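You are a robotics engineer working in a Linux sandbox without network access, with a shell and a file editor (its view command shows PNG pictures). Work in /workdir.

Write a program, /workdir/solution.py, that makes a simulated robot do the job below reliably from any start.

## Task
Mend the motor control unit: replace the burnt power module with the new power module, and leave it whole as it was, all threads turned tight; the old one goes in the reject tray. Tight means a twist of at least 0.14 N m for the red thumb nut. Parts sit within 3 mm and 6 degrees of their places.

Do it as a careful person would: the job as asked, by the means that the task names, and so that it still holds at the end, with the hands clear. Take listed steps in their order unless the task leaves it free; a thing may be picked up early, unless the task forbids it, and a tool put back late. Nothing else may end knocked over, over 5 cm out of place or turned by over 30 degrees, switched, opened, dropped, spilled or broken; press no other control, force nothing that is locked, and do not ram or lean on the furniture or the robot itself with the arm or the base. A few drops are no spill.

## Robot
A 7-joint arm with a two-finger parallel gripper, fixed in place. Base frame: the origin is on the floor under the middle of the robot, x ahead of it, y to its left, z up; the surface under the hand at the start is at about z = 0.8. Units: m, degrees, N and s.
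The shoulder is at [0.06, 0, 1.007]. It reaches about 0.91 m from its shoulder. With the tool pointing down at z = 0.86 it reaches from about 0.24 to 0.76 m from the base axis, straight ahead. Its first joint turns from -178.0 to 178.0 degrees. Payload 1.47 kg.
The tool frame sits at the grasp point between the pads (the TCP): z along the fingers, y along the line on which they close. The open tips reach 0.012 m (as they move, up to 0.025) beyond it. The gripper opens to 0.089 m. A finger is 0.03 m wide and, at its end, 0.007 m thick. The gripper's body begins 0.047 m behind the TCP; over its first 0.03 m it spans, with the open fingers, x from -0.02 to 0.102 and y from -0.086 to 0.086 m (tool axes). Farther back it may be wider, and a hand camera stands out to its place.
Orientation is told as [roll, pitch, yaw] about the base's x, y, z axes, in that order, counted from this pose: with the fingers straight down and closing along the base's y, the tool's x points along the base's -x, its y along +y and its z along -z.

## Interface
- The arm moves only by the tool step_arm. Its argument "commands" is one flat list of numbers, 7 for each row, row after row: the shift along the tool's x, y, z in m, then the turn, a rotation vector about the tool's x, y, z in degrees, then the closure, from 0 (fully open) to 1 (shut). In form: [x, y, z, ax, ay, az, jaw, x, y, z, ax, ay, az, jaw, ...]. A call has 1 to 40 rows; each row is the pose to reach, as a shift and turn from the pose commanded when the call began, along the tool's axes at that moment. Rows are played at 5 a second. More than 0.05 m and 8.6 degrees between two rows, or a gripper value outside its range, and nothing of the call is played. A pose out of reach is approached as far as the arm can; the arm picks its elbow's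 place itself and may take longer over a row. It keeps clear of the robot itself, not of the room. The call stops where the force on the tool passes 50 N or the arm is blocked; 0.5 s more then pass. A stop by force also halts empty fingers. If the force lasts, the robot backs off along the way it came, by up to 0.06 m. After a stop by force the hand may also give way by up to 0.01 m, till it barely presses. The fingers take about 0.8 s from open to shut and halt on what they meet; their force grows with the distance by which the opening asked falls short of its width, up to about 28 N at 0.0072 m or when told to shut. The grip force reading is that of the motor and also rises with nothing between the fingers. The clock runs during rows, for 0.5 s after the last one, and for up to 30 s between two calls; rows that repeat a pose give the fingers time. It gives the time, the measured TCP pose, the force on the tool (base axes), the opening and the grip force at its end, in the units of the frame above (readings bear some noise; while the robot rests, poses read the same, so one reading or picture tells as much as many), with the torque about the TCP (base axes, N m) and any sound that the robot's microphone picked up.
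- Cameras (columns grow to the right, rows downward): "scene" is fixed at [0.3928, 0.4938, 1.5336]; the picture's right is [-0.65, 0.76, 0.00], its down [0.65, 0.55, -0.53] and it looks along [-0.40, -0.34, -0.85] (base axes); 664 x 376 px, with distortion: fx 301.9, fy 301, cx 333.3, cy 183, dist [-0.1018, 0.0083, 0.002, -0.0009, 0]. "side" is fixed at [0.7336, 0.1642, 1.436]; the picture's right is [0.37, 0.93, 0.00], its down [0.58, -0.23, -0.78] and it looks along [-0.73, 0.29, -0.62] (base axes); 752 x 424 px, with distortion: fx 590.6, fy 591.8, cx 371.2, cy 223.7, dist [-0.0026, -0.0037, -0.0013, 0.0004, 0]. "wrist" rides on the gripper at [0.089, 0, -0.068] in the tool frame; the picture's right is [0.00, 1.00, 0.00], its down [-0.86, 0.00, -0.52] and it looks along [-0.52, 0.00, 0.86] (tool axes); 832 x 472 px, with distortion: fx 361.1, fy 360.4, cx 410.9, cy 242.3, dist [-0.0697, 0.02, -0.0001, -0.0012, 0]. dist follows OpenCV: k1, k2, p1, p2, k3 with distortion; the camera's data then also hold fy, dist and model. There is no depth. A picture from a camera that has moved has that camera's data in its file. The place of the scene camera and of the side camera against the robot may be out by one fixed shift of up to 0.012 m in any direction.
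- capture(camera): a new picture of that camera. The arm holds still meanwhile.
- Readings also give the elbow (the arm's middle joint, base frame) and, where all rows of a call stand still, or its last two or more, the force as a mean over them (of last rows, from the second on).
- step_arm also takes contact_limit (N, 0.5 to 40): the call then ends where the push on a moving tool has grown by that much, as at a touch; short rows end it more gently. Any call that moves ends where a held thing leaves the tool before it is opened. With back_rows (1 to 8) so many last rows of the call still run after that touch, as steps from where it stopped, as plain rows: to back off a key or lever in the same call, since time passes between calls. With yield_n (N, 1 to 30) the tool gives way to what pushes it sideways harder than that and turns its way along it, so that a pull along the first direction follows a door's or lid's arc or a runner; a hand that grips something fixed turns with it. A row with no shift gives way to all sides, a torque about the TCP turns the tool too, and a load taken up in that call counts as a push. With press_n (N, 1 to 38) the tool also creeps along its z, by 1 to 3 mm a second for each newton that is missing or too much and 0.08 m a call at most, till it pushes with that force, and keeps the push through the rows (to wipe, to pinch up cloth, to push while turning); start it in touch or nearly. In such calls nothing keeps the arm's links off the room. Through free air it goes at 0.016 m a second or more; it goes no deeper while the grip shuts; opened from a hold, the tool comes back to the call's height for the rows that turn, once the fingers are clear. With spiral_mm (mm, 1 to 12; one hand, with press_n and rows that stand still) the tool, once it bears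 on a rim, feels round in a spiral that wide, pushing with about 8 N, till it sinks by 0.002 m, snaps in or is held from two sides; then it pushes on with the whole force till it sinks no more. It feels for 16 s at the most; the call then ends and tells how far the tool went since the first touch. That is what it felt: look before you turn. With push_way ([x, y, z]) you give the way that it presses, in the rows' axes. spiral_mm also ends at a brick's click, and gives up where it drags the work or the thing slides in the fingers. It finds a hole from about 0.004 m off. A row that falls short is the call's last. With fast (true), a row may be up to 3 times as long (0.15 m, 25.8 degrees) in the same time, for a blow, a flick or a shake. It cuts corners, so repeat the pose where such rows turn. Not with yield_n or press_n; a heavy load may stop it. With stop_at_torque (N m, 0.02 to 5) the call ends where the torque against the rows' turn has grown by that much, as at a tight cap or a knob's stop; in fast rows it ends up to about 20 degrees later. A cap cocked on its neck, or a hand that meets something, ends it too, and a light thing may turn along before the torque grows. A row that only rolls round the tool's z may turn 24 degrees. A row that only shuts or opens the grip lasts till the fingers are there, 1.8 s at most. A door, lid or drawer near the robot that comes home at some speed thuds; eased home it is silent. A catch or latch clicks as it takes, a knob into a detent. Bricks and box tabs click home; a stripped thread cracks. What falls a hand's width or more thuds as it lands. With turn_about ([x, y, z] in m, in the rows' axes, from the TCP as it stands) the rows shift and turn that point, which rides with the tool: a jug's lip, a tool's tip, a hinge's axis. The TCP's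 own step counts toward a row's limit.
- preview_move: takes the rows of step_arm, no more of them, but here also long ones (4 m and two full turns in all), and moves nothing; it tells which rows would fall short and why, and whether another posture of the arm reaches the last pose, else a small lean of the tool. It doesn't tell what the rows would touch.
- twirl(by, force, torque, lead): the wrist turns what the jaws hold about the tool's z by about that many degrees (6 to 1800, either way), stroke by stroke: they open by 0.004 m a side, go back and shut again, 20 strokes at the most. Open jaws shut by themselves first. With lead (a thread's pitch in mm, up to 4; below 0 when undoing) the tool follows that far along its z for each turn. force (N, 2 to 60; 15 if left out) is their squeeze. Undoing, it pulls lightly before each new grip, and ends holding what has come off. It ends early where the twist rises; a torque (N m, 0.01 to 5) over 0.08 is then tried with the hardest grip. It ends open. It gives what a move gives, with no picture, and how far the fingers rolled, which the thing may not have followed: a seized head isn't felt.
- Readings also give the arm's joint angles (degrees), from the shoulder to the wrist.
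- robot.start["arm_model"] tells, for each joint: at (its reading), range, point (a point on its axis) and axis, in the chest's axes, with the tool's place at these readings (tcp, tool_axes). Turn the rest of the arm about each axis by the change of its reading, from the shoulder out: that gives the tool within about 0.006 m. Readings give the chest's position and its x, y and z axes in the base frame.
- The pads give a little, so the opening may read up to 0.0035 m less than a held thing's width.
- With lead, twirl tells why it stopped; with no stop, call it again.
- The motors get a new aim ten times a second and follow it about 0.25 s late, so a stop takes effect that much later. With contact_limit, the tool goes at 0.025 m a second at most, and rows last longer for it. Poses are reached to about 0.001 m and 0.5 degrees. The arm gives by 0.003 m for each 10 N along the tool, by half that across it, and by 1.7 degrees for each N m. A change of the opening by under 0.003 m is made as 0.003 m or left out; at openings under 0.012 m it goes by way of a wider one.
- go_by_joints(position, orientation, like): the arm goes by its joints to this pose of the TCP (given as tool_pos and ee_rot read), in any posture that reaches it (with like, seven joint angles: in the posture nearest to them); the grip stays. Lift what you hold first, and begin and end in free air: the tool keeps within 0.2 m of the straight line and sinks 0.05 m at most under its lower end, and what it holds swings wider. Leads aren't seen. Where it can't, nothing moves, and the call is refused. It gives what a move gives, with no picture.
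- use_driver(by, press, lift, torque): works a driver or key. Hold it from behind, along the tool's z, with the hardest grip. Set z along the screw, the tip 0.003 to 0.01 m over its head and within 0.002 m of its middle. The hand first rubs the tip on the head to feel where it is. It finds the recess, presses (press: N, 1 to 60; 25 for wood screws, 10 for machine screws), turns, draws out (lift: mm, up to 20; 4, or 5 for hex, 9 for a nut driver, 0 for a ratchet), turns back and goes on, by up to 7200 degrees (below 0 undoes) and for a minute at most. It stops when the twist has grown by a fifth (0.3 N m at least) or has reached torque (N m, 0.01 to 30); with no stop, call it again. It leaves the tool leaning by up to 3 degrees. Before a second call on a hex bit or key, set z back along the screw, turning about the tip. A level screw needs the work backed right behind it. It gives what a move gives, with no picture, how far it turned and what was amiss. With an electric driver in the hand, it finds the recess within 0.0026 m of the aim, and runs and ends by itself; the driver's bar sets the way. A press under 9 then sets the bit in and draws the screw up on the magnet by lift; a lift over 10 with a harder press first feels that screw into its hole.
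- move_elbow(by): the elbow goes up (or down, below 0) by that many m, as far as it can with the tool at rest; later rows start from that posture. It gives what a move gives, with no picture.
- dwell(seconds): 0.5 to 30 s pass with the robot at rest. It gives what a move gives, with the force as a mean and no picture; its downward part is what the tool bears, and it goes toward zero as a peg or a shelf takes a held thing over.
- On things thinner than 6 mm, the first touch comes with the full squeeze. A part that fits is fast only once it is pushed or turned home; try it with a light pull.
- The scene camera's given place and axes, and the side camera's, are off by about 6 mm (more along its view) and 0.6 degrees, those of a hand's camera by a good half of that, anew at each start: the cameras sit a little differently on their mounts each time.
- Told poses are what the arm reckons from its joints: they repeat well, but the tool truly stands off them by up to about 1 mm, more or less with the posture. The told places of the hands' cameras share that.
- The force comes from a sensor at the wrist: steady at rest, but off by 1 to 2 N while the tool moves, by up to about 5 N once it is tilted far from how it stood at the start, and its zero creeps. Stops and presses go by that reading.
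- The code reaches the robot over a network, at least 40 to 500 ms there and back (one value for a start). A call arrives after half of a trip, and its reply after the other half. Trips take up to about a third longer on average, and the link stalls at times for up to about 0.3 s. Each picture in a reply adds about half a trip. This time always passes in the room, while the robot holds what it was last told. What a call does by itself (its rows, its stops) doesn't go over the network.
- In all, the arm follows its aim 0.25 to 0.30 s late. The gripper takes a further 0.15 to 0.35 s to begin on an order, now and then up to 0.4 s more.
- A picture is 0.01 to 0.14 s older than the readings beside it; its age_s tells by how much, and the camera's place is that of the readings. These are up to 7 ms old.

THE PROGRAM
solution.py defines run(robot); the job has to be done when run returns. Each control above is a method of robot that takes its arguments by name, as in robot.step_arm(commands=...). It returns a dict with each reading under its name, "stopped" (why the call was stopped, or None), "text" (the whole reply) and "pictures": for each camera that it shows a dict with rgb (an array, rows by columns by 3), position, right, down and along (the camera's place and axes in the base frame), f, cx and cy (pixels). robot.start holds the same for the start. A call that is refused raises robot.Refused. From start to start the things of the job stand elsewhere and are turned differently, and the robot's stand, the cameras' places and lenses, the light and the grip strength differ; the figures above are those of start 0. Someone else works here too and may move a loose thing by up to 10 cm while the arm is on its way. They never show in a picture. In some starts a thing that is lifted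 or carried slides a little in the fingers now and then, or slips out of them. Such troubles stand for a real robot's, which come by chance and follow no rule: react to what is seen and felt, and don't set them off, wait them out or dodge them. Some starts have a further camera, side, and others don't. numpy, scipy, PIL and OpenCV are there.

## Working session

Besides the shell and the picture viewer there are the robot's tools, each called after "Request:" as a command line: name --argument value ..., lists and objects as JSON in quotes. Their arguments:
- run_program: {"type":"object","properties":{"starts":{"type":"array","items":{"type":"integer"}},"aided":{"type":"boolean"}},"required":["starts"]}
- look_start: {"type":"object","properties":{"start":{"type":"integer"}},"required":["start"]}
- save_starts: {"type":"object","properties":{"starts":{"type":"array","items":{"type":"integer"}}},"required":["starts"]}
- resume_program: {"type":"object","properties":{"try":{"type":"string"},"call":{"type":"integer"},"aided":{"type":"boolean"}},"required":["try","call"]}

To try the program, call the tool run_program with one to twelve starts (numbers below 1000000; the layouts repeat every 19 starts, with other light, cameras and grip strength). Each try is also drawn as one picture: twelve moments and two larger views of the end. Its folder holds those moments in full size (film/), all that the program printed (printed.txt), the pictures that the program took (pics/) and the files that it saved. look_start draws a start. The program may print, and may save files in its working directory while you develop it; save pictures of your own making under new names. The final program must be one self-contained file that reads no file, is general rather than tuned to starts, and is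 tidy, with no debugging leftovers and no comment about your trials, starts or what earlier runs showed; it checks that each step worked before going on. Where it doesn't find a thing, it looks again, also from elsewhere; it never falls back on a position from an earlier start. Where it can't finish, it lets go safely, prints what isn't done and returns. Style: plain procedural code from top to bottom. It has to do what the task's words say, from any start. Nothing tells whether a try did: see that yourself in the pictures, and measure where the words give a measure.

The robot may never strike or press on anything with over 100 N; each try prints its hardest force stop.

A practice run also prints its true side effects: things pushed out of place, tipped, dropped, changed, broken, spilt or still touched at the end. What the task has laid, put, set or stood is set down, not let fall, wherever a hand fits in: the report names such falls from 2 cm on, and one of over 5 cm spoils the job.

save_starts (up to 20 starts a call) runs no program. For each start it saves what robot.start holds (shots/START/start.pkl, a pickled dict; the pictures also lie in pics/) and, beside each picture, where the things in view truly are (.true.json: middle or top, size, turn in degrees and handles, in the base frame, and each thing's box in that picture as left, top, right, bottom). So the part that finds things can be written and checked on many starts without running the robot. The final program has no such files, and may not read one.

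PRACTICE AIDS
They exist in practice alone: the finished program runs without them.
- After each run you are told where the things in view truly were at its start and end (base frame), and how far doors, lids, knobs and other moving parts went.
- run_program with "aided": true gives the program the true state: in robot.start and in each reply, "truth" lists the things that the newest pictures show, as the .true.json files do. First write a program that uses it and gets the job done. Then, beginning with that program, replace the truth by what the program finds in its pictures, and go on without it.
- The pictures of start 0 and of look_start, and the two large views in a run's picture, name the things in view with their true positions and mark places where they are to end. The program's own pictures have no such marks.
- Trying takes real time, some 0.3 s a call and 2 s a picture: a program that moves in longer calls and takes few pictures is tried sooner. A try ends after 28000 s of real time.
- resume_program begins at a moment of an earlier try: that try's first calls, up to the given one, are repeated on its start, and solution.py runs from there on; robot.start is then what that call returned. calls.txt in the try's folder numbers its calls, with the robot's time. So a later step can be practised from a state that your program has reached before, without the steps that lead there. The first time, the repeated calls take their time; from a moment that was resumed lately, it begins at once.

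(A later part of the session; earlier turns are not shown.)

View /workdir/v/a.jpg

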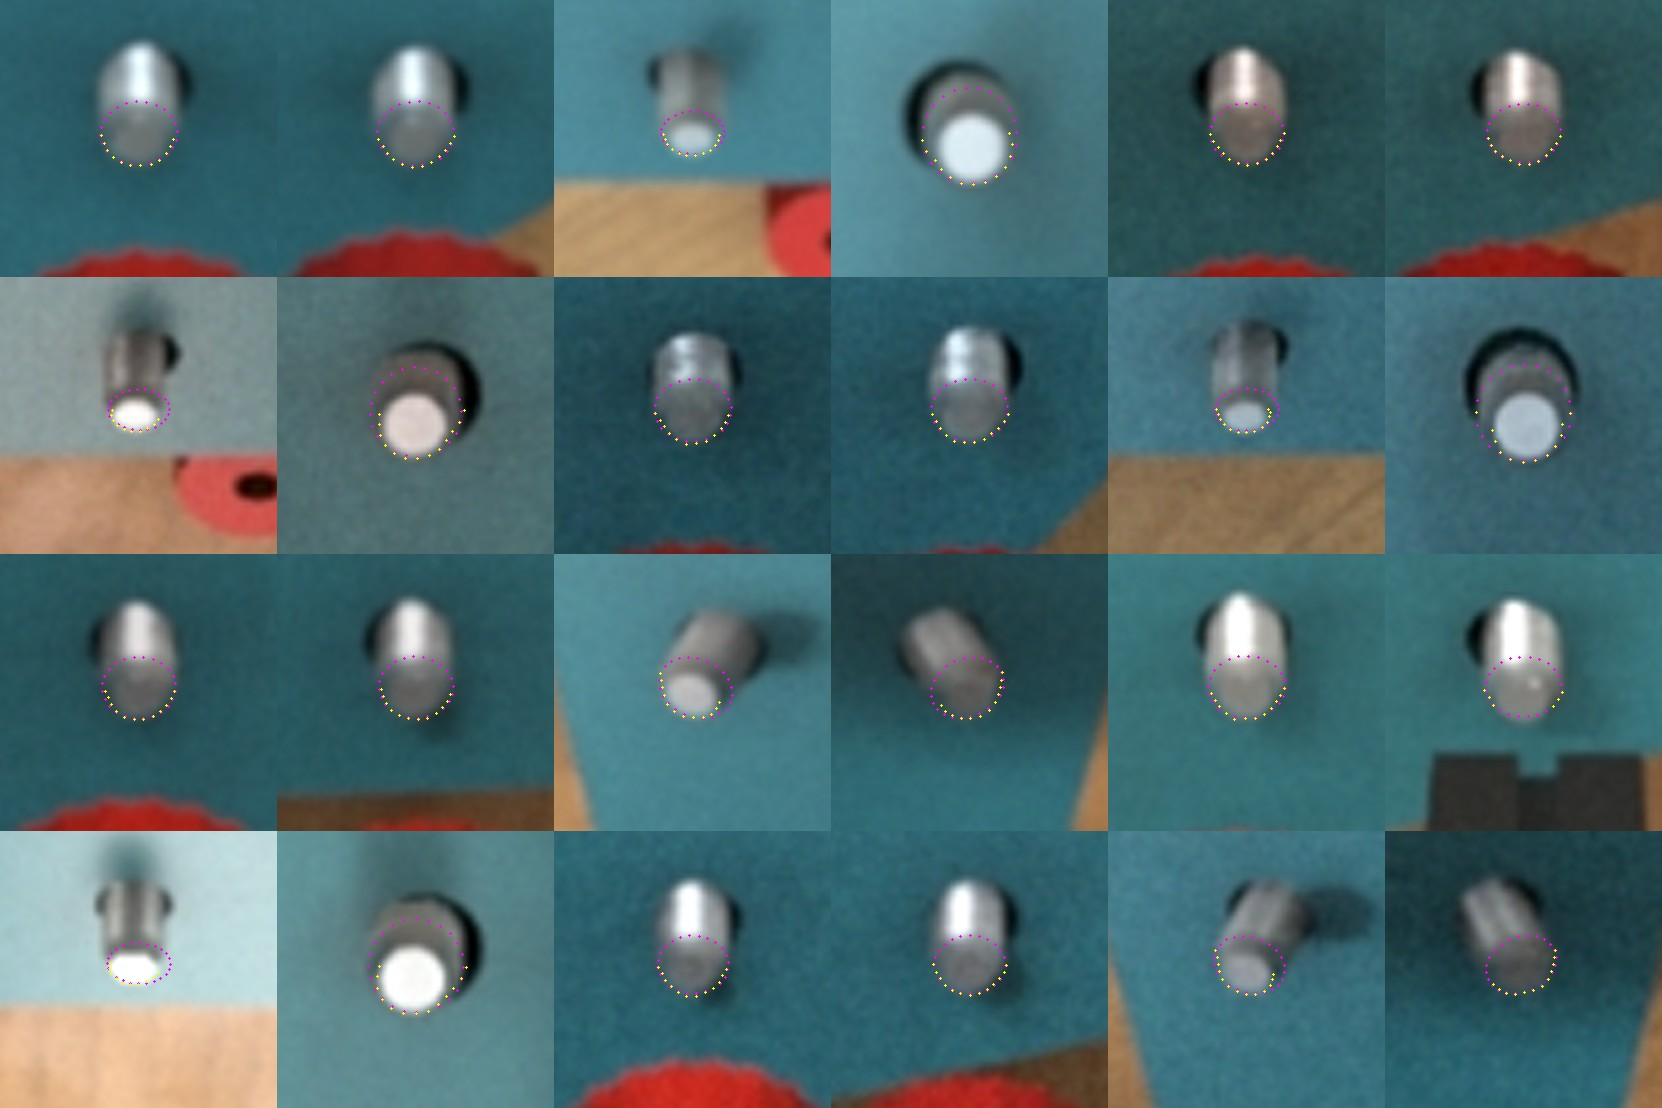

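```bash
cd /workdir && ls && cat src/1_head.py src/2_shapes.py src/3_vision.py
```

```text
colstat.py
dev
lg.sh
mont.py
pics
runs
shots
show.py
solution.py
src
start0
summ.py
t.py
t2.py
t3.py
t4.py
t5.py
tv.py
v
zoom.py
"""Swap the burnt power module of the motor control unit for the new one and close the unit again."""
import cv2
import numpy as np
from scipy.optimize import least_squares
from scipy.spatial.transform import Rotation

MM = 0.001
BENCH = 0.8                      # height of the work surface
SHOULDER = np.array([0.06, 0.0, 1.007])
TOOL_DOWN = np.diag([-1.0, 1.0, -1.0])
UP = np.array([0.0, 0.0, 1.0])

state = {}                       # the robot, its last reply, the commanded pose, the camera correction


# ---------------------------------------------------------------- geometry
# A pose is a 4 x 4 matrix. Angles are in degrees.

def wrap(angle, period=360):
    return (angle + period / 2) % period - period / 2


def heading(yaw):
    return np.array([np.cos(np.radians(yaw)), np.sin(np.radians(yaw)), 0.0])


def turn(vector):
    return Rotation.from_rotvec(vector, degrees=True).as_matrix()


def make_pose(position, axes=np.eye(3)):
    pose = np.eye(4)
    pose[:3, :3], pose[:3, 3] = axes, position
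    return pose


def upright(place, z, yaw):
    return make_pose([place[0], place[1], z], turn(yaw * UP))


def nudged(pose, change):
    """The pose shifted along and turned about its own axes."""
    return pose @ make_pose(change[:3], turn(change[3:6]))


def apply(pose, points):
    return np.asarray(points) @ pose[:3, :3].T + pose[:3, 3]


def yaw_of(pose):
    return np.degrees(np.arctan2(pose[1, 0], pose[0, 0]))


def tilt_of(pose):
    return np.degrees(np.arccos(np.clip(pose[2, 2], -1, 1)))


def gap(a, b):
    """Level distance between two points."""
    return np.hypot(a[0] - b[0], a[1] - b[1])


# ---------------------------------------------------------------- the parts
# Colours are (log red/green, log green/blue, log brightness), which hardly change with the light.
# A shape is a stack of coloured prisms, to find a part, and a set of edges, to measure it.
# Sizes are given in mm, from the middle of the part's underside.

WOOD = (0.28, 0.38, 0.0)
RED, TEAL, DARK_TEAL = (1.1, 0.08, -0.5), (-0.5, -0.07, -0.1), (-0.5, 0.0, -0.9)
GREEN, BLUE, BROWN = (-0.6, 0.3, -0.5), (-0.4, -0.7, -0.5), (0.15, 0.2, -0.7)
GREY, DARK_GREY, BLACK = (0.0, 0.0, 0.2), (0.05, 0.05, -0.4), (0.0, 0.0, -1.4)
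REDDER, GREENER, DARKER = (1.0, 0, 0), (-1.0, 0, 0), (0, 0, -0.7)


def box(x0, x1, y0, y1):
    return np.array([[x0, y0], [x1, y0], [x1, y1], [x0, y1]], float)


def disc(x, y, radius, corners=32):
    angles = np.arange(corners) * 2 * np.pi / corners
    return np.c_[x + radius * np.cos(angles), y + radius * np.sin(angles)]


def edges(outline, z, contrast, facing=0, margin=0.0, spacing=2.0):
    """Rows of point, direction, facing and the colour contrast of inside over outside.

    With facing 1 a point counts only where the wall on it faces the camera, with -1 only where it doesn't.
    """
    rows = []
    for a, b in zip(outline, np.roll(outline, -1, axis=0)):
        length = np.linalg.norm(b - a)
        way = (b - a) / length
        count = max(1, round((length - 2 * margin) / spacing))
        for k in range(count):
            point = a + way * (length / 2 + (k - (count - 1) / 2) * spacing)
            rows.append([*point * MM, z * MM, *way, 0, facing * way[1], -facing * way[0], 0, *contrast])
    return np.array(rows)


def shape(name, prisms, rims, plane, period, blockers=()):
    outline = prisms[0][0] * MM
    return dict(name=name, prisms=prisms, edges=np.vstack(rims), plane=plane * MM, period=period,
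                outline=outline, radius=np.linalg.norm(outline, axis=1).max(),
                blockers=[np.array(b).reshape(3, 2) * MM for b in blockers])


def module_shape(name, board, sink, cap_side, cap_top, contrast):
    plate = box(-19, 19, -21, 21)
    prisms = [(plate, 7.4, 9, board, board)]
    prisms += [(disc(x, -15.5, 3.15), 9, 17.5, cap_top, cap_side) for x in (-11, 0, 11)]
    prisms += [(box(-11.25, 11.25, -9, 15), 9, 24.5, sink, sink)]
    return shape(name, prisms, [edges(plate, 9, contrast, margin=2, spacing=1.5)], 9, 360,
                 [(-12.5, 12.5, -10, 16, 9.5, 25), (-15, 15, -19.5, -11.5, 9.5, 18.5)])


CASE = box(-70, 70, -48, 48)
SLOTS = [box(x - 1.2, x + 1.2, y - 8.75, y + 8.75) for x in range(-35, 36, 7) for y in (-30, 30)]
COVER = shape('cover',
              [(CASE, 0, 26, TEAL, DARK_TEAL)] + [(slot, 26, 26, BLACK, BLACK) for slot in SLOTS]
              + [(box(-24, 24, -6, 6), 26, 42, BLACK, BLACK)],
              [edges(slot, 26, DARKER, margin=1, spacing=5) for slot in SLOTS]
              + [edges(CASE, 26, GREENER, -1, margin=8, spacing=4)], 26, 180,
              [(-25, 25, -7, 7, 27, 43)])
UNIT = shape('unit',
             [(CASE, 0, 26, GREY, DARK_GREY), (box(-66, 66, -44, 44), 26, 26, GREEN, GREEN),
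              (box(-56, -36, 23, 38), 26, 26, BLUE, BLUE)]
             + [(disc(36, y, 6), 26, 32, GREY, BLACK) for y in (-30, 30)],
             [edges(box(-70.5, 70.5, -48.4, 48.4), 26, (0, -1.2, 0.4), margin=6, spacing=3),
              edges(box(-65.8, 65.8, -43.8, 43.8), 26, DARKER, margin=3, spacing=3)], 26, 360)
MODULE = module_shape('new module', GREEN, GREY, BLUE, GREY, GREENER)
BURNT = module_shape('burnt module', BROWN, BLACK, BLACK, BROWN, (-0.7, 0, -0.4))
NUT = shape('nut',
            [(disc(0, 0, 11), 3, 12, RED, RED), (disc(0, 0, 3), 12, 12, BROWN, BROWN)],
            [edges(disc(0, 0, 10.8, 48), 3, REDDER, 1), edges(disc(0, 0, 10.8, 48), 12, REDDER, -1),
             edges(disc(0, 0, 2.9, 24), 12, (-0.6, 0, -0.4))], 12, 0)
STUD = shape('stud', [(disc(0, 0, 3), 0, 7, GREY, GREY)],
             [edges(disc(0, 0, 2.8, 24), 6.3, (1.0, 0, 0.2), -1)], 7, 0)
TRAY = shape('reject tray', [(box(-55, 55, -38, 38), 0, 16, RED, RED)],
             [edges(box(-55, 55, -38, 38), z, REDDER, side, margin=5, spacing=4) for z, side in ((0, 1), (16, -1))],
             8, 180)


# ---------------------------------------------------------------- pictures

def make_view(picture, tool=None, opening=0.0):
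    """A picture with its colour features, its camera's pose and, for the hand camera, the fingers in its way."""
    logs = np.log(cv2.GaussianBlur(picture['rgb'].astype(np.float32), (0, 0), 0.8) + 8)
    colours = np.dstack([logs[..., 0] - logs[..., 1], logs[..., 1] - logs[..., 2], logs.mean(axis=2)])
    axes = Rotation.from_matrix(np.c_[picture['right'], picture['down'], picture['along']]).as_matrix()
    view = dict(colours=colours, told=make_pose(picture['position'], axes), tool=tool, fingers=[],
                focal=np.array([picture['f'], picture.get('fy', picture['f'])]),
                centre=np.array([picture['cx'], picture['cy']]), dist=picture.get('dist', [0] * 5))
    view['camera'] = view['told']
    if tool is not None:
        view['camera'] = nudged(view['told'], state.get('correction', np.zeros(6)))
        half, tip = opening / 2, np.interp(opening, [0.035, 0.065, 0.089], [0.0255, 0.022, 0.014])
        for side in (-1, 1):
            for inner, outer, front in ((0, 0.009, tip), (0.002, 0.016, tip - 0.017), (-0.002, 0.05, tip - 0.042)):
                span = sorted([side * (half + inner), side * (half + outer)])
                view['fingers'].append(np.array([[-0.016, 0.016], span, [-0.08, front]]))
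    return view


def project(view, points, camera=None):
    local = apply(np.linalg.inv(view['camera'] if camera is None else camera), points)
    depth = np.maximum(local[..., 2], 1e-3)
    x, y = np.clip(local[..., 0] / depth, -1.6, 1.6), np.clip(local[..., 1] / depth, -1.6, 1.6)
    k1, k2, p1, p2, k3 = view['dist']
    r2 = x * x + y * y
    gain = 1 + r2 * (k1 + r2 * (k2 + r2 * k3))
    return np.stack([x * gain + 2 * p1 * x * y + p2 * (r2 + 2 * x * x),
                     y * gain + p1 * (r2 + 2 * y * y) + 2 * p2 * x * y], -1) * view['focal'] + view['centre']


def blocked(points, eye, boxes):
    """Which points have one of the boxes between them and the eye."""
    hidden = np.zeros(points.shape[:-1], bool)
    for bounds in boxes:
        low, high = [(bounds[:, k] - points) / (eye - points + 1e-12) for k in (0, 1)]
        enter, leave = np.minimum(low, high).max(-1), np.maximum(low, high).min(-1)
        hidden |= (enter < leave) & (leave > 0) & (enter < 1)
    return hidden


def in_sight(view, points):
    pixels = project(view, points)
    rows, columns = view['colours'].shape[:2]
    seen = ((pixels > 3) & (pixels < [columns - 4, rows - 4])).all(-1)
    if view['fingers']:
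        to_tool = np.linalg.inv(view['tool'])
        seen &= ~blocked(apply(to_tool, points), apply(to_tool, view['camera'][:3, 3]), view['fingers'])
    return seen


def sample(view, pixels):
    pixels = pixels.astype(np.float32)
    return cv2.remap(view['colours'], pixels[..., 0], pixels[..., 1], cv2.INTER_LINEAR, borderMode=cv2.BORDER_REPLICATE)


def level_grid(middle, z, cells, cell):
    steps = np.arange(-cells, cells + 1) * cell
    xs, ys = np.meshgrid(middle[0] + steps, middle[1] + steps)
    return np.dstack([xs, ys, np.full_like(xs, z)])


def from_above(view, grid):
    """The picture's colours on a level grid, and which cells it shows."""
    return sample(view, project(view, grid)), in_sight(view, grid)


def draw(part, pose, eye, cells, cell):
    """The part as the eye sees it, cast onto its own main plane."""
    image = np.full((4 * cells + 2, 4 * cells + 2, 3), WOOD, np.float32)
    plane = pose[2, 3] + part['plane']

    def cast(outline, z):
        points = apply(pose, np.c_[outline, np.full(len(outline), z)] * MM)
        points = eye + (points - eye) * (plane - eye[2]) / (points[:, 2:] - eye[2])
        return np.round((((points[:, :2] - pose[:2, 3]) / cell + cells) * 2 + 0.5) * 16).astype(np.int32)

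    for outline, bottom, top, top_colour, side_colour in part['prisms']:
        lid = cast(outline, top)
        if top > bottom:
            cv2.fillConvexPoly(image, cv2.convexHull(np.vstack([lid, cast(outline, bottom)])), side_colour, shift=4)
        cv2.fillConvexPoly(image, lid, top_colour, shift=4)
    return cv2.resize(image, (2 * cells + 1, 2 * cells + 1), interpolation=cv2.INTER_AREA)


def match(view, part, near, z, reach, yaws=None):
    """Best likeness (up to 1) and rough pose of the part standing at height z within reach of a place."""
    cell = part['radius'] / 36 if part['radius'] < 0.06 else 1.3 * MM
    cells = round((part['radius'] + 0.004) / cell)
    slack = int(np.ceil(reach / cell))
    grid = level_grid(near, z + part['plane'], cells + slack, cell)
    image, seen = from_above(view, grid)
    if seen.mean() < 0.2:
        return 0.0, upright(near, z, 0)
    image[~seen] = np.median(image[seen], axis=0)
    weights = np.float32([1.0, 0.7, 0.25])
    image = cv2.GaussianBlur(image * weights, (0, 0), 0.7)

    def attempt(yaw):
        template = draw(part, upright(near, z, yaw), view['camera'][:3, 3], cells, cell)
        scores = cv2.matchTemplate(image, cv2.GaussianBlur(template * weights, (0, 0), 0.7), cv2.TM_CCOEFF_NORMED)
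        _, score, _, (column, row) = cv2.minMaxLoc(scores)
        return score, yaw, column, row

    if yaws is None:
        yaws = np.arange(0, max(part['period'], 1), 6)
    best = max(map(attempt, yaws))
    if part['period']:
        best = max(map(attempt, best[1] + np.arange(-4.5, 5, 1.5)))
    score, yaw, column, row = best
    return score, upright(grid[row + cells, column + cells], z, yaw)


def find_edges(view, part, pose, reach):
    """Where the part's edges truly lie, within reach (pixels) of where the pose puts them.

    Gives the part's points, their pixels, the edge normals and the number of points in sight.
    """
    table = part['edges']
    eye = apply(np.linalg.inv(pose), view['camera'][:3, 3])
    table = table[(np.sum((eye - table[:, :3]) * table[:, 6:9], axis=1) >= 0)
                  & ~blocked(table[:, :3], eye, part['blockers']) & in_sight(view, apply(pose, table[:, :3]))]
    if len(table) == 0:
        return np.zeros((0, 3)), np.zeros((0, 2)), np.zeros((0, 2)), 0
    pixels = project(view, apply(pose, table[:, :3]))
    along = project(view, apply(pose, table[:, :3] + 1e-4 * table[:, 3:6])) - pixels
    along /= np.linalg.norm(along, axis=1, keepdims=True) + 1e-9
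    outward = along[:, ::-1] * [-1, 1]
    steps = np.arange(-reach - 1.5, reach + 1.6, 0.5)
    line = pixels[:, None] + steps[:, None] * outward[:, None]
    profile = sum(sample(view, line + k * along[:, None]) for k in (-1, 0, 1)) / 3
    profile = np.einsum('nsc,nc->ns', profile, table[:, 9:])
    drop, steps = profile[:, :-4] - profile[:, 4:], steps[2:-2]
    peaks = (drop[:, 1:-1] >= drop[:, :-2]) & (drop[:, 1:-1] > drop[:, 2:])
    best = np.argmax(peaks * drop[:, 1:-1] * np.exp(-0.5 * (steps[1:-1] / reach) ** 2), axis=1)
    index = np.arange(len(table))
    before, peak, after = [drop[index, best + k] for k in range(3)]
    shift = steps[best + 1] + 0.25 * (before - after) / np.minimum(before - 2 * peak + after, -1e-6)
    good = peaks[index, best] & (peak > 0.08)
    return table[good, :3], (pixels + shift[:, None] * outward)[good], outward[good], len(table)


def misses(view, found, pose, camera=None):
    points, pixels, normals, _ = found
    return np.sum((project(view, apply(pose, points), camera) - pixels) * normals, axis=1)


def fit(views, part, pose, spread, reaches=(5, 3, 2)):
    """Fit the part's edges to the pictures. spread is the doubt in each shift (m) and turn (degrees).

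    Gives the pose and the share of the edge points in sight that lie on an edge of the picture.
    """
    spread = np.array(spread, float)
    free = np.flatnonzero(spread)
    values, share = np.zeros(len(free)), 0.0

    def moved(scaled):
        change = np.zeros(6)
        change[free] = scaled * spread[free]
        return nudged(pose, change)

    def errors(scaled):
        return np.concatenate([misses(v, f, moved(scaled)) for v, f in zip(views, found)] + [0.5 * scaled])

    for reach in reaches:
        found = [find_edges(view, part, moved(values), reach) for view in views]
        if sum(len(f[0]) for f in found) < 6:
            return pose, 0.0
        result = least_squares(errors, values, loss='cauchy', f_scale=reach / 4, max_nfev=15)
        values = result.x
        share = np.sum(np.abs(result.fun[:-len(free)]) < 1.2) / sum(f[3] for f in found)
    return moved(values), share


def standing(part, doubt=0.004):
    """The spread of a part that stands flat at a known height."""
    return [doubt, doubt, 0, 0, 0, 3 if part['period'] else 0]


def calibrate(views, poses):
    """Find how the hand camera truly sits on its mount, from several views of the cover."""
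    found = [find_edges(view, COVER, pose, 2) for view, pose in zip(views, poses)]
    first = upright(poses[0][:3, 3], BENCH + 0.026, yaw_of(poses[0]))
    spread = np.array([0.004] * 3 + [0.4] * 3 + [0.01, 0.01, 2])

    def unpack(scaled):
        values = scaled * spread
        return values[:6], nudged(first, [values[6], values[7], 0, 0, 0, values[8]])

    def errors(scaled):
        correction, cover = unpack(scaled)
        return np.concatenate([misses(v, f, cover, nudged(v['told'], correction)) for v, f in zip(views, found)]
                              + [3 * scaled])

    result = least_squares(errors, np.zeros(9), loss='soft_l1', f_scale=2)
    return (*unpack(result.x), np.median(np.abs(result.fun)))
```

```bash
cd /workdir && cat dev/lib1.py dev/a1.py; cat lg.sh; cat tv.py; cat show.py
```

```text
import numpy as np, cv2, pickle, json
from scipy.spatial.transform import Rotation as Rot
R0=np.diag([-1.,1.,-1.])
S={}
LOG=open('log.txt','w',buffering=1)
def log(*a): print(*a,file=LOG)
STD=('clock','tool_pos','ee_rot','contact_force','wrist_torque','gripper_width','grasp_force','joint angles','elbow','chest position','chest axes',"joints allow a turn about the tool's z of")
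def note(r,tag=''):
    S['r']=r
    ex=[l[:110] for l in r['text'].split('\n') if l.split(':')[0] not in STD and l]
    j=r['joint angles']
    log(f"[{S.setdefault('n',0)}]",tag,r['clock'],'p',np.round(np.array(r['tool_pos'])*1000,1).tolist(),'r',r['ee_rot'],'F',r['contact_force'],'Tz',r['wrist_torque'][2],'w',r['gripper_width'],r['grasp_force'],'j37',j[2],j[6],*ex)
    S['n']+=1
    return r
def pose():
    r=S['r']
    return np.array(r['tool_pos']), Rot.from_euler('xyz',r['ee_rot'],degrees=True).as_matrix()@R0
def yawR(yaw,tilt=0):
    return Rot.from_euler('z',yaw,degrees=True).as_matrix()@R0@Rot.from_euler('y',tilt,degrees=True).as_matrix()
def azim(p): return np.degrees(np.arctan2(p[1],p[0]-0.06))
def wrap(a): return (a+180)%360-180
def wrist(p,yaw): return wrap(azim(p)-180-yaw)
def yaw_at(p,w): return azim(p)-180-w
def easy(p,yaw,period=180):
    return min((yaw+k for k in range(0,360,period)),key=lambda y:abs(wrist(p,y)))
def jaw_for(w): return float(np.clip(1-w/0.089,0,1))
def sync():
    S['p'],S['R']=pose()
    y=S['r']['ee_rot'][2]; j7=S['r']['joint angles'][6]
    w=wrist(S['p'],y); w+=360*round((j7-w)/360)
    S['yaw']=yaw_at(S['p'],w); S['tilt']=Rot.from_matrix(yawR(y).T@S['R']).as_rotvec(degrees=True)[1]
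def play(way,tag='',**kw):
    rows=[]
    for p,yaw,tilt,jaw in way:
        rows+=[*(S['R'].T@(np.array(p)-S['p'])),*Rot.from_matrix(S['R'].T@yawR(yaw,tilt)).as_rotvec(degrees=True),jaw]
    r=note(S['robot'].step_arm(commands=[float(x) for x in rows],**kw),tag)
    p,S['yaw'],S['tilt'],S['jaw']=way[-1]
    S['p']=np.array(p,float); S['R']=yawR(S['yaw'],S['tilt'])
    if r['stopped'] or 'press_n' in kw or 'yield_n' in kw: sync()
    return r
def move(p,yaw=None,jaw=None,tilt=0,step=0.04,hold=0,tag='move',**kw):
    p=np.array(p,float); p0,y0,t0=S['p'],S['yaw'],S['tilt']
    if jaw is None: jaw=S['jaw']
    yaw=y0 if yaw is None else yaw_at(p,wrist(p,yaw))
    n=int(max(1,np.ceil(np.linalg.norm(p-p0)/step),np.ceil(np.hypot(yaw-y0,tilt-t0)/7.8)))
    way=[(p0+(p-p0)*f,y0+(yaw-y0)*f,t0+(tilt-t0)*f,jaw) for f in np.arange(1,n+1)/n]
    way+=[way[-1]]*hold
    for k in range(0,len(way),40):
        r=play(way[k:k+40],tag,**kw)
        if r['stopped']: break
    return r
def movez(z,**kw): return move([S['p'][0],S['p'][1],z],**kw)
def roll_way(by,jaw,dz=0):
    n=int(np.ceil(abs(by)/23.5))
    return [(S['p']+[0,0,dz*f],S['yaw']+by*f,0,jaw) for f in np.arange(1,n+1)/n]
def here(jaw): return [(S['p'],S['yaw'],S['tilt'],jaw)]
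def grip(jaw): return play(here(jaw),'grip')
def turn_to(w,tag='turn'):
    by=yaw_at(S['p'],w)-S['yaw']
    if abs(by)>0.5: return play(roll_way(by,S['jaw']),tag)
def snap(name,cam='wrist'):
    r=S['robot'].capture(camera=cam); S['n']+=1
    if r.get('truth'):
        S['truth']=r['truth']
        log('   truth',name,'; '.join(f"{t['name'][-12:]} {t['centre']} {t.get('yaw')} {t.get('tilt')}" for t in S['truth'] if 'centre' in t and any(w in t['name'] for w in ['unit','module','nut'])))
    pic=r['pictures'][cam]
    pickle.dump(dict(pic=pic,r={k:v for k,v in S['r'].items() if k not in('pictures',)},truth=r.get('truth')),open(name+'.pkl','wb'))
    return pic
def things(name):
    return [t for t in S['truth'] if t['name']==name and 'centre' in t]
def begin(robot):
    S['robot']=robot; S['truth']=robot.start.get('truth')
    note(robot.start,'start'); sync()
    S['jaw']=1.0 if robot.start['grasp_force']>5 else jaw_for(robot.start['gripper_width'])
def dirv(a): return np.array([np.cos(np.radians(a)),np.sin(np.radians(a)),0])
OPEN=jaw_for(0.030)
def flat(c): return np.array([c[0],c[1],0.])
def up(z): return np.array([0,0,z])
def T(name,near=None):
    ts=things(name)
    if not ts: return None
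    if near is not None: return min(ts,key=lambda t:np.linalg.norm(np.array(t['centre'][:2])-near[:2]))
    return ts[0]
def resync():
    p,R=pose()
    if np.linalg.norm(p-S['p'])>0.0018 or np.linalg.norm(Rot.from_matrix(R.T@S['R']).as_rotvec(degrees=True))>1: sync()
def lift(z,**kw):
    movez(z,**kw); resync()
def settle(p,yaw):
    move(p,yaw,hold=1)
    for i in range(2):
        e=p-pose()[0]
        if np.hypot(*e[:2])<0.0006: break
        move(S['p']+e,hold=1,tag='trim')
def pick(name,near,gripz,opening,yawf,offset=0,tag=''):
    near=flat(near); last=None; z=max(gripz+0.06,0.90)
    move(near+up(max(z,S['p'][2])),yawf(near,None),jaw=jaw_for(opening)); movez(z,hold=1)
    for i in range(6):
        snap(f'{tag}_look{S["n"]}')
        t=T(name,near)
        if t is None:
            lift(1.0); snap(f'{tag}_look{S["n"]}'); t=T(name,near)
        if t['tilt']>8: raise RuntimeError(f'{name} tilted {t}')
        c=flat(t['centre']); g=c+offset*dirv(t['yaw']+90)
        if last is not None and np.linalg.norm(c-last)<0.002: break
        if np.linalg.norm(c-near)>0.01: log('EVENT moved',name,near,c); lift(max(S['p'][2],0.91))
        last=near=c
        move(g+up(S['p'][2]),yawf(g,t['yaw'])); movez(gripz+0.035,hold=1)
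    r=movez(gripz,step=0.005,contact_limit=4); r=grip(1.0)
    return t
def held(name,tag):
    snap(f'{tag}_held{S["n"]}')
    p,R=pose(); t=T(name,p)
    if t is None: log('EVENT not seen',name); return None
    d=R.T@(np.array(t['centre'])-p)
    log('HELD',name,np.round(d*1e3,1),'dyaw',round(wrap(t['yaw']-S['yaw']),1),'tilt',t['tilt'],'w',S['r']['gripper_width'])
    if S['r']['gripper_width']<0.008: log('EVENT lost',name,t); raise RuntimeError('lost '+name)
    return np.array(t['centre'])-p,t['yaw']-S['yaw']
def undo(n0,name):
    move([n0[0],n0[1],0.91],jaw=OPEN); turn_to(120); snap(name+'_over')
    n0=T('red thumb nut',flat(n0))['centre']; move([n0[0],n0[1],0.91])
    movez(0.879,step=0.01,contact_limit=5)
    for i in range(16):
        play(here(1.0)+roll_way(240,1.0,0.00067),f'undo{i}')
        if i>=8:
            z=S['p'][2]
            r=movez(z+0.003,step=0.001,contact_limit=3,hold=2,tag='pull')
            if not r['stopped'] and r['contact_force'][2]>-2.5: break
            movez(z)
        play(here(OPEN)+roll_way(-240,OPEN),'back')
    lift(0.91,step=0.01); turn_to(0); held('red thumb nut',name)
def park(xy,z,name,yaw=None):
    move([xy[0],xy[1],S['p'][2]],yaw); held(name,'park')
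    movez(z+0.012)
    movez(z-0.008,step=0.002,contact_limit=2.5)
    grip(jaw_for(S['r']['gripper_width']+0.014))
    lift(0.91); snap(f'parked{S["n"]}')
def spots(c,tested,obst):
    def best(rad,margin):
        cand=[np.array([x,y,0]) for x in np.arange(-0.3,0.7,0.01) for y in np.arange(tested[1]-0.355+rad+0.01,tested[1]-0.03-rad,0.01)]
        cand=[q for q in cand if q[0]<tested[0]+0.38-rad and 0.29<np.hypot(q[0],q[1])<0.62 and all(np.linalg.norm(q-o)>r+rad+margin for o,r in obst)]
        q=min(cand,key=lambda q:np.linalg.norm(q-c)); obst.append((q,rad)); return q
    return best(0.085,0.02),best(0.015,0.03),best(0.015,0.03)
def screw(s,tag):
    move(s+up(0.91)); turn_to(-120); d,_=held('red thumb nut',tag)
    settle(s+up(0.871)-d,S['yaw']); snap(tag+'_over')
    r=movez(0.860-d[2],step=0.002,contact_limit=2.5); snap(tag+'_touch')
    r=play(here(1.0)*3+roll_way(-240,1.0),'start',press_n=4)
    z=pose()[0][2]
    r=movez(z+0.003,step=0.001,contact_limit=3,hold=2,tag='pull'); snap(tag+'_pull')
    log('EVENT engaged' if r['stopped'] or r['contact_force'][2]<-2.5 else 'EVENT not engaged')
    movez(z)
    for i in range(16):
        play(here(OPEN)+roll_way(yaw_at(S['p'],-120)-S['yaw'],OPEN),'back')
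        by=yaw_at(S['p'],110)-S['yaw']
        r=play(here(1.0)+roll_way(by,1.0,by/360*0.001),f'on{i}',stop_at_torque=0.15)
        if r['stopped'] and i>4: break
    for i in range(9):
        r=play(roll_way(-3,1.0)*2,'tight')
    grip(OPEN); lift(0.91); snap(tag+'_done')
def job(robot):
    begin(robot)
    u=T('motor control unit') or T('control unit cover'); c=flat(u['centre']); known=dict((t['name'],t) for t in S['truth'] if 'centre' in t)
    move(c+up(1.1)-0.089*dirv(yaw_at(c,0)+180),yaw_at(c,0),tilt=0,hold=1); snap('survey0')
    known.update((t['name'],t) for t in S['truth'] if 'centre' in t)
    y0=easy(c,u['yaw'],90)
    for k,(dy,z) in enumerate([(0,0.98),(0,0.90),(90,0.90),(-90,0.90)]):
        move(c+up(z),y0+dy,hold=1); snap(f'cal{k}')
    nuts=[t['centre'] for t in things('red thumb nut')]
    for k,dx in enumerate([-0.15,0.15]):
        q=c+[dx,0,0]; move(q+up(1.05),-90,hold=1); snap(f'survey{k+1}')
        known.update((t['name'],t) for t in S['truth'] if 'centre' in t)
    tray=flat(known['reject tray']['centre']); m=flat(known['power module']['centre'])
    sc,s0,s1=spots(c,known['tested parts tray']['centre'],[(c,0.085),(tray,0.067),(m,0.05)])
    log('SPOTS',sc,s0,s1)
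    lift(0.95)
    for k,s in enumerate([s0,s1]):
        undo(nuts[k],f'n{k}'); park(s,0.8275,'red thumb nut',yaw_at(s,0))
    t=pick('control unit cover',c,0.8775,0.03,lambda g,y:easy(g,u['yaw'] if y is None else y),tag='cov')
    movez(0.885,step=0.002); lift(0.925,step=0.005); held('control unit cover','cov')
    park(sc,0.8515,'control unit cover',easy(sc,S['yaw'],360) if abs(wrist(sc,S['yaw']))<120 else yaw_at(sc,np.sign(wrist(sc,S['yaw']))*110))
    pyaw=S['yaw']
    move(c+up(0.92),y0,jaw=0.3,hold=1); snap('open0')
    t=pick('burnt power module',c,0.853,0.034,lambda g,y:easy(g,u['yaw']+90),0.004,tag='burnt')
    for i in range(16):
        r=movez(S['p'][2]+0.0015,hold=1,tag='pull')
        if i>5 and r['contact_force'][2]>-1.5: break
    lift(0.90,step=0.01); held('burnt power module','burnt')
    move(tray+up(0.90)); snap('tray'); t=T('reject tray')
    if t: tray=flat(t['centre'])
    park(tray,0.838,'burnt power module')
    u=T('motor control unit') or u
    yy=easy(c,u['yaw']+90); move(c+up(0.90),yy,hold=1); snap('sock0'); u=T('motor control unit'); c=flat(u['centre'])
    def myaw(g,y):
        if y is None: return yaw_at(g,0)
        k=min((90,-90),key=lambda k:max(abs(wrist(g,y+k)),abs(wrist(c,u['yaw']+k)))); log('wrists',wrist(g,y+k),wrist(c,u['yaw']+k))
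        return y+k
    t=pick('power module',m,0.8365,0.036,myaw,0.004,tag='new')
    lift(0.90,step=0.02); d,dy=held('power module','new')
    s=c-0.0085*dirv(u['yaw'])
    move(s+up(0.90),u['yaw']-dy); d,dy=held('power module','new2')
    settle(s+up(0.842)-d,u['yaw']-dy); snap('new_over')
    r=movez(0.826-d[2],step=0.002,contact_limit=2); log('EVENT module contact',round(r['tool_pos'][2]+d[2],4))
    if r['tool_pos'][2]+d[2]<0.831: r=play(here(1.0)*12,'press',press_n=25)
    else: r=play(here(1.0)*15,'spiral',press_n=25,spiral_mm=4)
    if 'snap' not in r['text']: r=play(here(1.0)*12,'press',press_n=36)
    snap('new_in')
    movez(S['p'][2]+0.002); grip(jaw_for(0.034)); lift(0.90); move(c+up(0.90),hold=1); snap('seated'); u=T('motor control unit'); c=flat(u['centre'])
    t=pick('control unit cover',sc,0.8515,0.03,lambda g,y:pyaw if y is None else pyaw+wrap(2*(y-pyaw))/2,tag='cov2')
    lift(0.925,step=0.02); d,dy=held('control unit cover','cov2')
    move(c+up(0.925),u['yaw']-dy); d,dy=held('control unit cover','cov3')
    settle(c+up(0.861)-d,u['yaw']-dy); snap('cov_over')
    r=movez(0.843-d[2],step=0.002,contact_limit=2); log('EVENT cover contact',round(r['tool_pos'][2]+d[2],4))
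    if r['tool_pos'][2]+d[2]>0.850:
        r=play(here(1.0)*10,'press',press_n=6); log('EVENT cover press',round(r['tool_pos'][2]+d[2],4))
    if r['tool_pos'][2]+d[2]>0.850:
        r=play(here(1.0)*15,'spiral',press_n=9,spiral_mm=4); log('EVENT cover spiral',round(r['tool_pos'][2]+d[2],4))
    grip(jaw_for(0.03)); lift(0.91); move(c+up(0.91),y0,hold=1); snap('closed'); u=T('motor control unit'); c=flat(u['centre'])
    for k,s in enumerate([s0,s1]):
        pick('red thumb nut',s,0.8265,0.034,lambda g,y:yaw_at(g,0),tag=f'nut{k}')
        lift(0.91); held('red thumb nut',f'nut{k}')
        screw(c+(0.055 if k else -0.055)*dirv(u['yaw']),f's{k}')
    lift(1.0); snap('end')
def run(robot):
    try: job(robot)
    except RuntimeError as e:
        print('ERR',str(e)[:200]); log('ERR',e); lift(0.96); snap('err0'); lift(1.05); snap('err1')
grep -v "^   truth" $1/log.txt | sed -E 's/mean force[^]]*\]//; s/the force on the tool changed.*/CONTACT/; s/the torque grew.*/TORQUE/; s/; the commanded pose.*//; s/, / /g; s/stopped in row/st/' | cut -c1-${2:-170}
import sys,glob,pickle,time; sys.path.insert(0,'/workdir')
for f in ['1_head','2_shapes','3_vision']: exec(open(f'/workdir/src/{f}.py').read())
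from show import sheet
def L(f):
    d=pickle.load(open(f,'rb')); r=d['r']
    tool=make_pose(r['tool_pos'],Rotation.from_euler('xyz',r['ee_rot'],degrees=True).as_matrix()@TOOL_DOWN)
    v=make_view(d['pic'],tool,r['gripper_width']); v['rgb']=d['pic']['rgb']; v['truth']=d['truth'] or []; v['file']=f; v['w']=r['gripper_width']
    return v
def tr(v,name): return [t for t in v['truth'] if t['name']==name and 'centre' in t]
def cal(run,verbose=True):
    state.pop('correction',None)
    vs=[L(f'runs/{run}/cal{k}.pkl') for k in range(4)]; t=tr(vs[0],'control unit cover')[0]
    poses=[];o=''
    for v in vs:
        sc,p=match(v,COVER,np.array(t['centre'])+[0.005,-0.005,0],0.826,0.025,None if not poses else [yaw_of(poses[0])])
        p,sh=max((fit([v],COVER,nudged(p,[dx,0,0,0,0,0]),[.004,.004,.006,.5,.5,2],(7,4,2)) for dx in(0,-.007,.007)),key=lambda x:x[1]); poses.append(p); o+=f' {sc:.2f}/{sh:.2f}'
    c,p,e=calibrate(vs,poses); state['correction']=c
    if verbose: print(run,o,np.round(c[:3]*1e3,1),np.round(c[3:],2),'err',np.round((p[:2,3]-t['centre'][:2])*1e3,1),round(wrap(yaw_of(p)-t['yaw'],180),1),'med',round(e,2))
    return p
def overlay(v,part,pose,h=None,size=416):
    c=project(v,apply(pose,[0,0,part['plane']])); 
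    if h is None: h=np.abs(project(v,apply(pose,part['edges'][:,:3]))-c).max()*1.25+6
    k=size/(2*h); M=np.array([[k,0,-(c[0]-h)*k],[0,k,-(c[1]-h)*k]])
    im=cv2.warpAffine(v['rgb'][:,:,::-1].copy(),M,(size,size),flags=cv2.INTER_CUBIC)
    for q in project(v,apply(pose,part['edges'][:,:3])): cv2.circle(im,tuple(((q-c+h)*k).round().astype(int)),1,(255,0,255),-1)
    pts,pix,n,_=find_edges(v,part,pose,2)
    for q in pix: cv2.circle(im,tuple(((q-c+h)*k).round().astype(int)),1,(0,255,255),-1)
    return im
RUNS=[f'015_start{s}' for s in (0,1,3,4,5,6,7,8)]
if __name__=='__main__':
    for r in RUNS+['006_start0','006_start2','006_start13']:
        t0=time.time(); cal(r)
    print(time.time()-t0)
import sys,glob; sys.path.insert(0,'/workdir/dev')
from vis0 import *
def get(spec,run=None):
    if '/' in spec: run,spec=spec.split('/')
    fs=sorted(glob.glob(f'/workdir/runs/{run}/{spec}.pkl'))
    return load(fs[-1]),run
def sheet(ims,cols=2,w=832,name='v/a.jpg'):
    ims=[cv2.resize(i,(w,int(w*ims[0].shape[0]/ims[0].shape[1])),interpolation=cv2.INTER_AREA) for i in ims]
    while len(ims)%cols: ims.append(ims[0]*0)
    cv2.imwrite(name,np.vstack([np.hstack(ims[i:i+cols]) for i in range(0,len(ims),cols)]),[cv2.IMWRITE_JPEG_QUALITY,90])
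if __name__=='__main__':
    cols=int(sys.argv[1]); run=None; ims=[]
    for a in sys.argv[2:]:
        d,run=get(a,run); ims.append(d['pic']['rgb'][:,:,::-1].copy())
    sheet(ims,cols,1664//cols)
```

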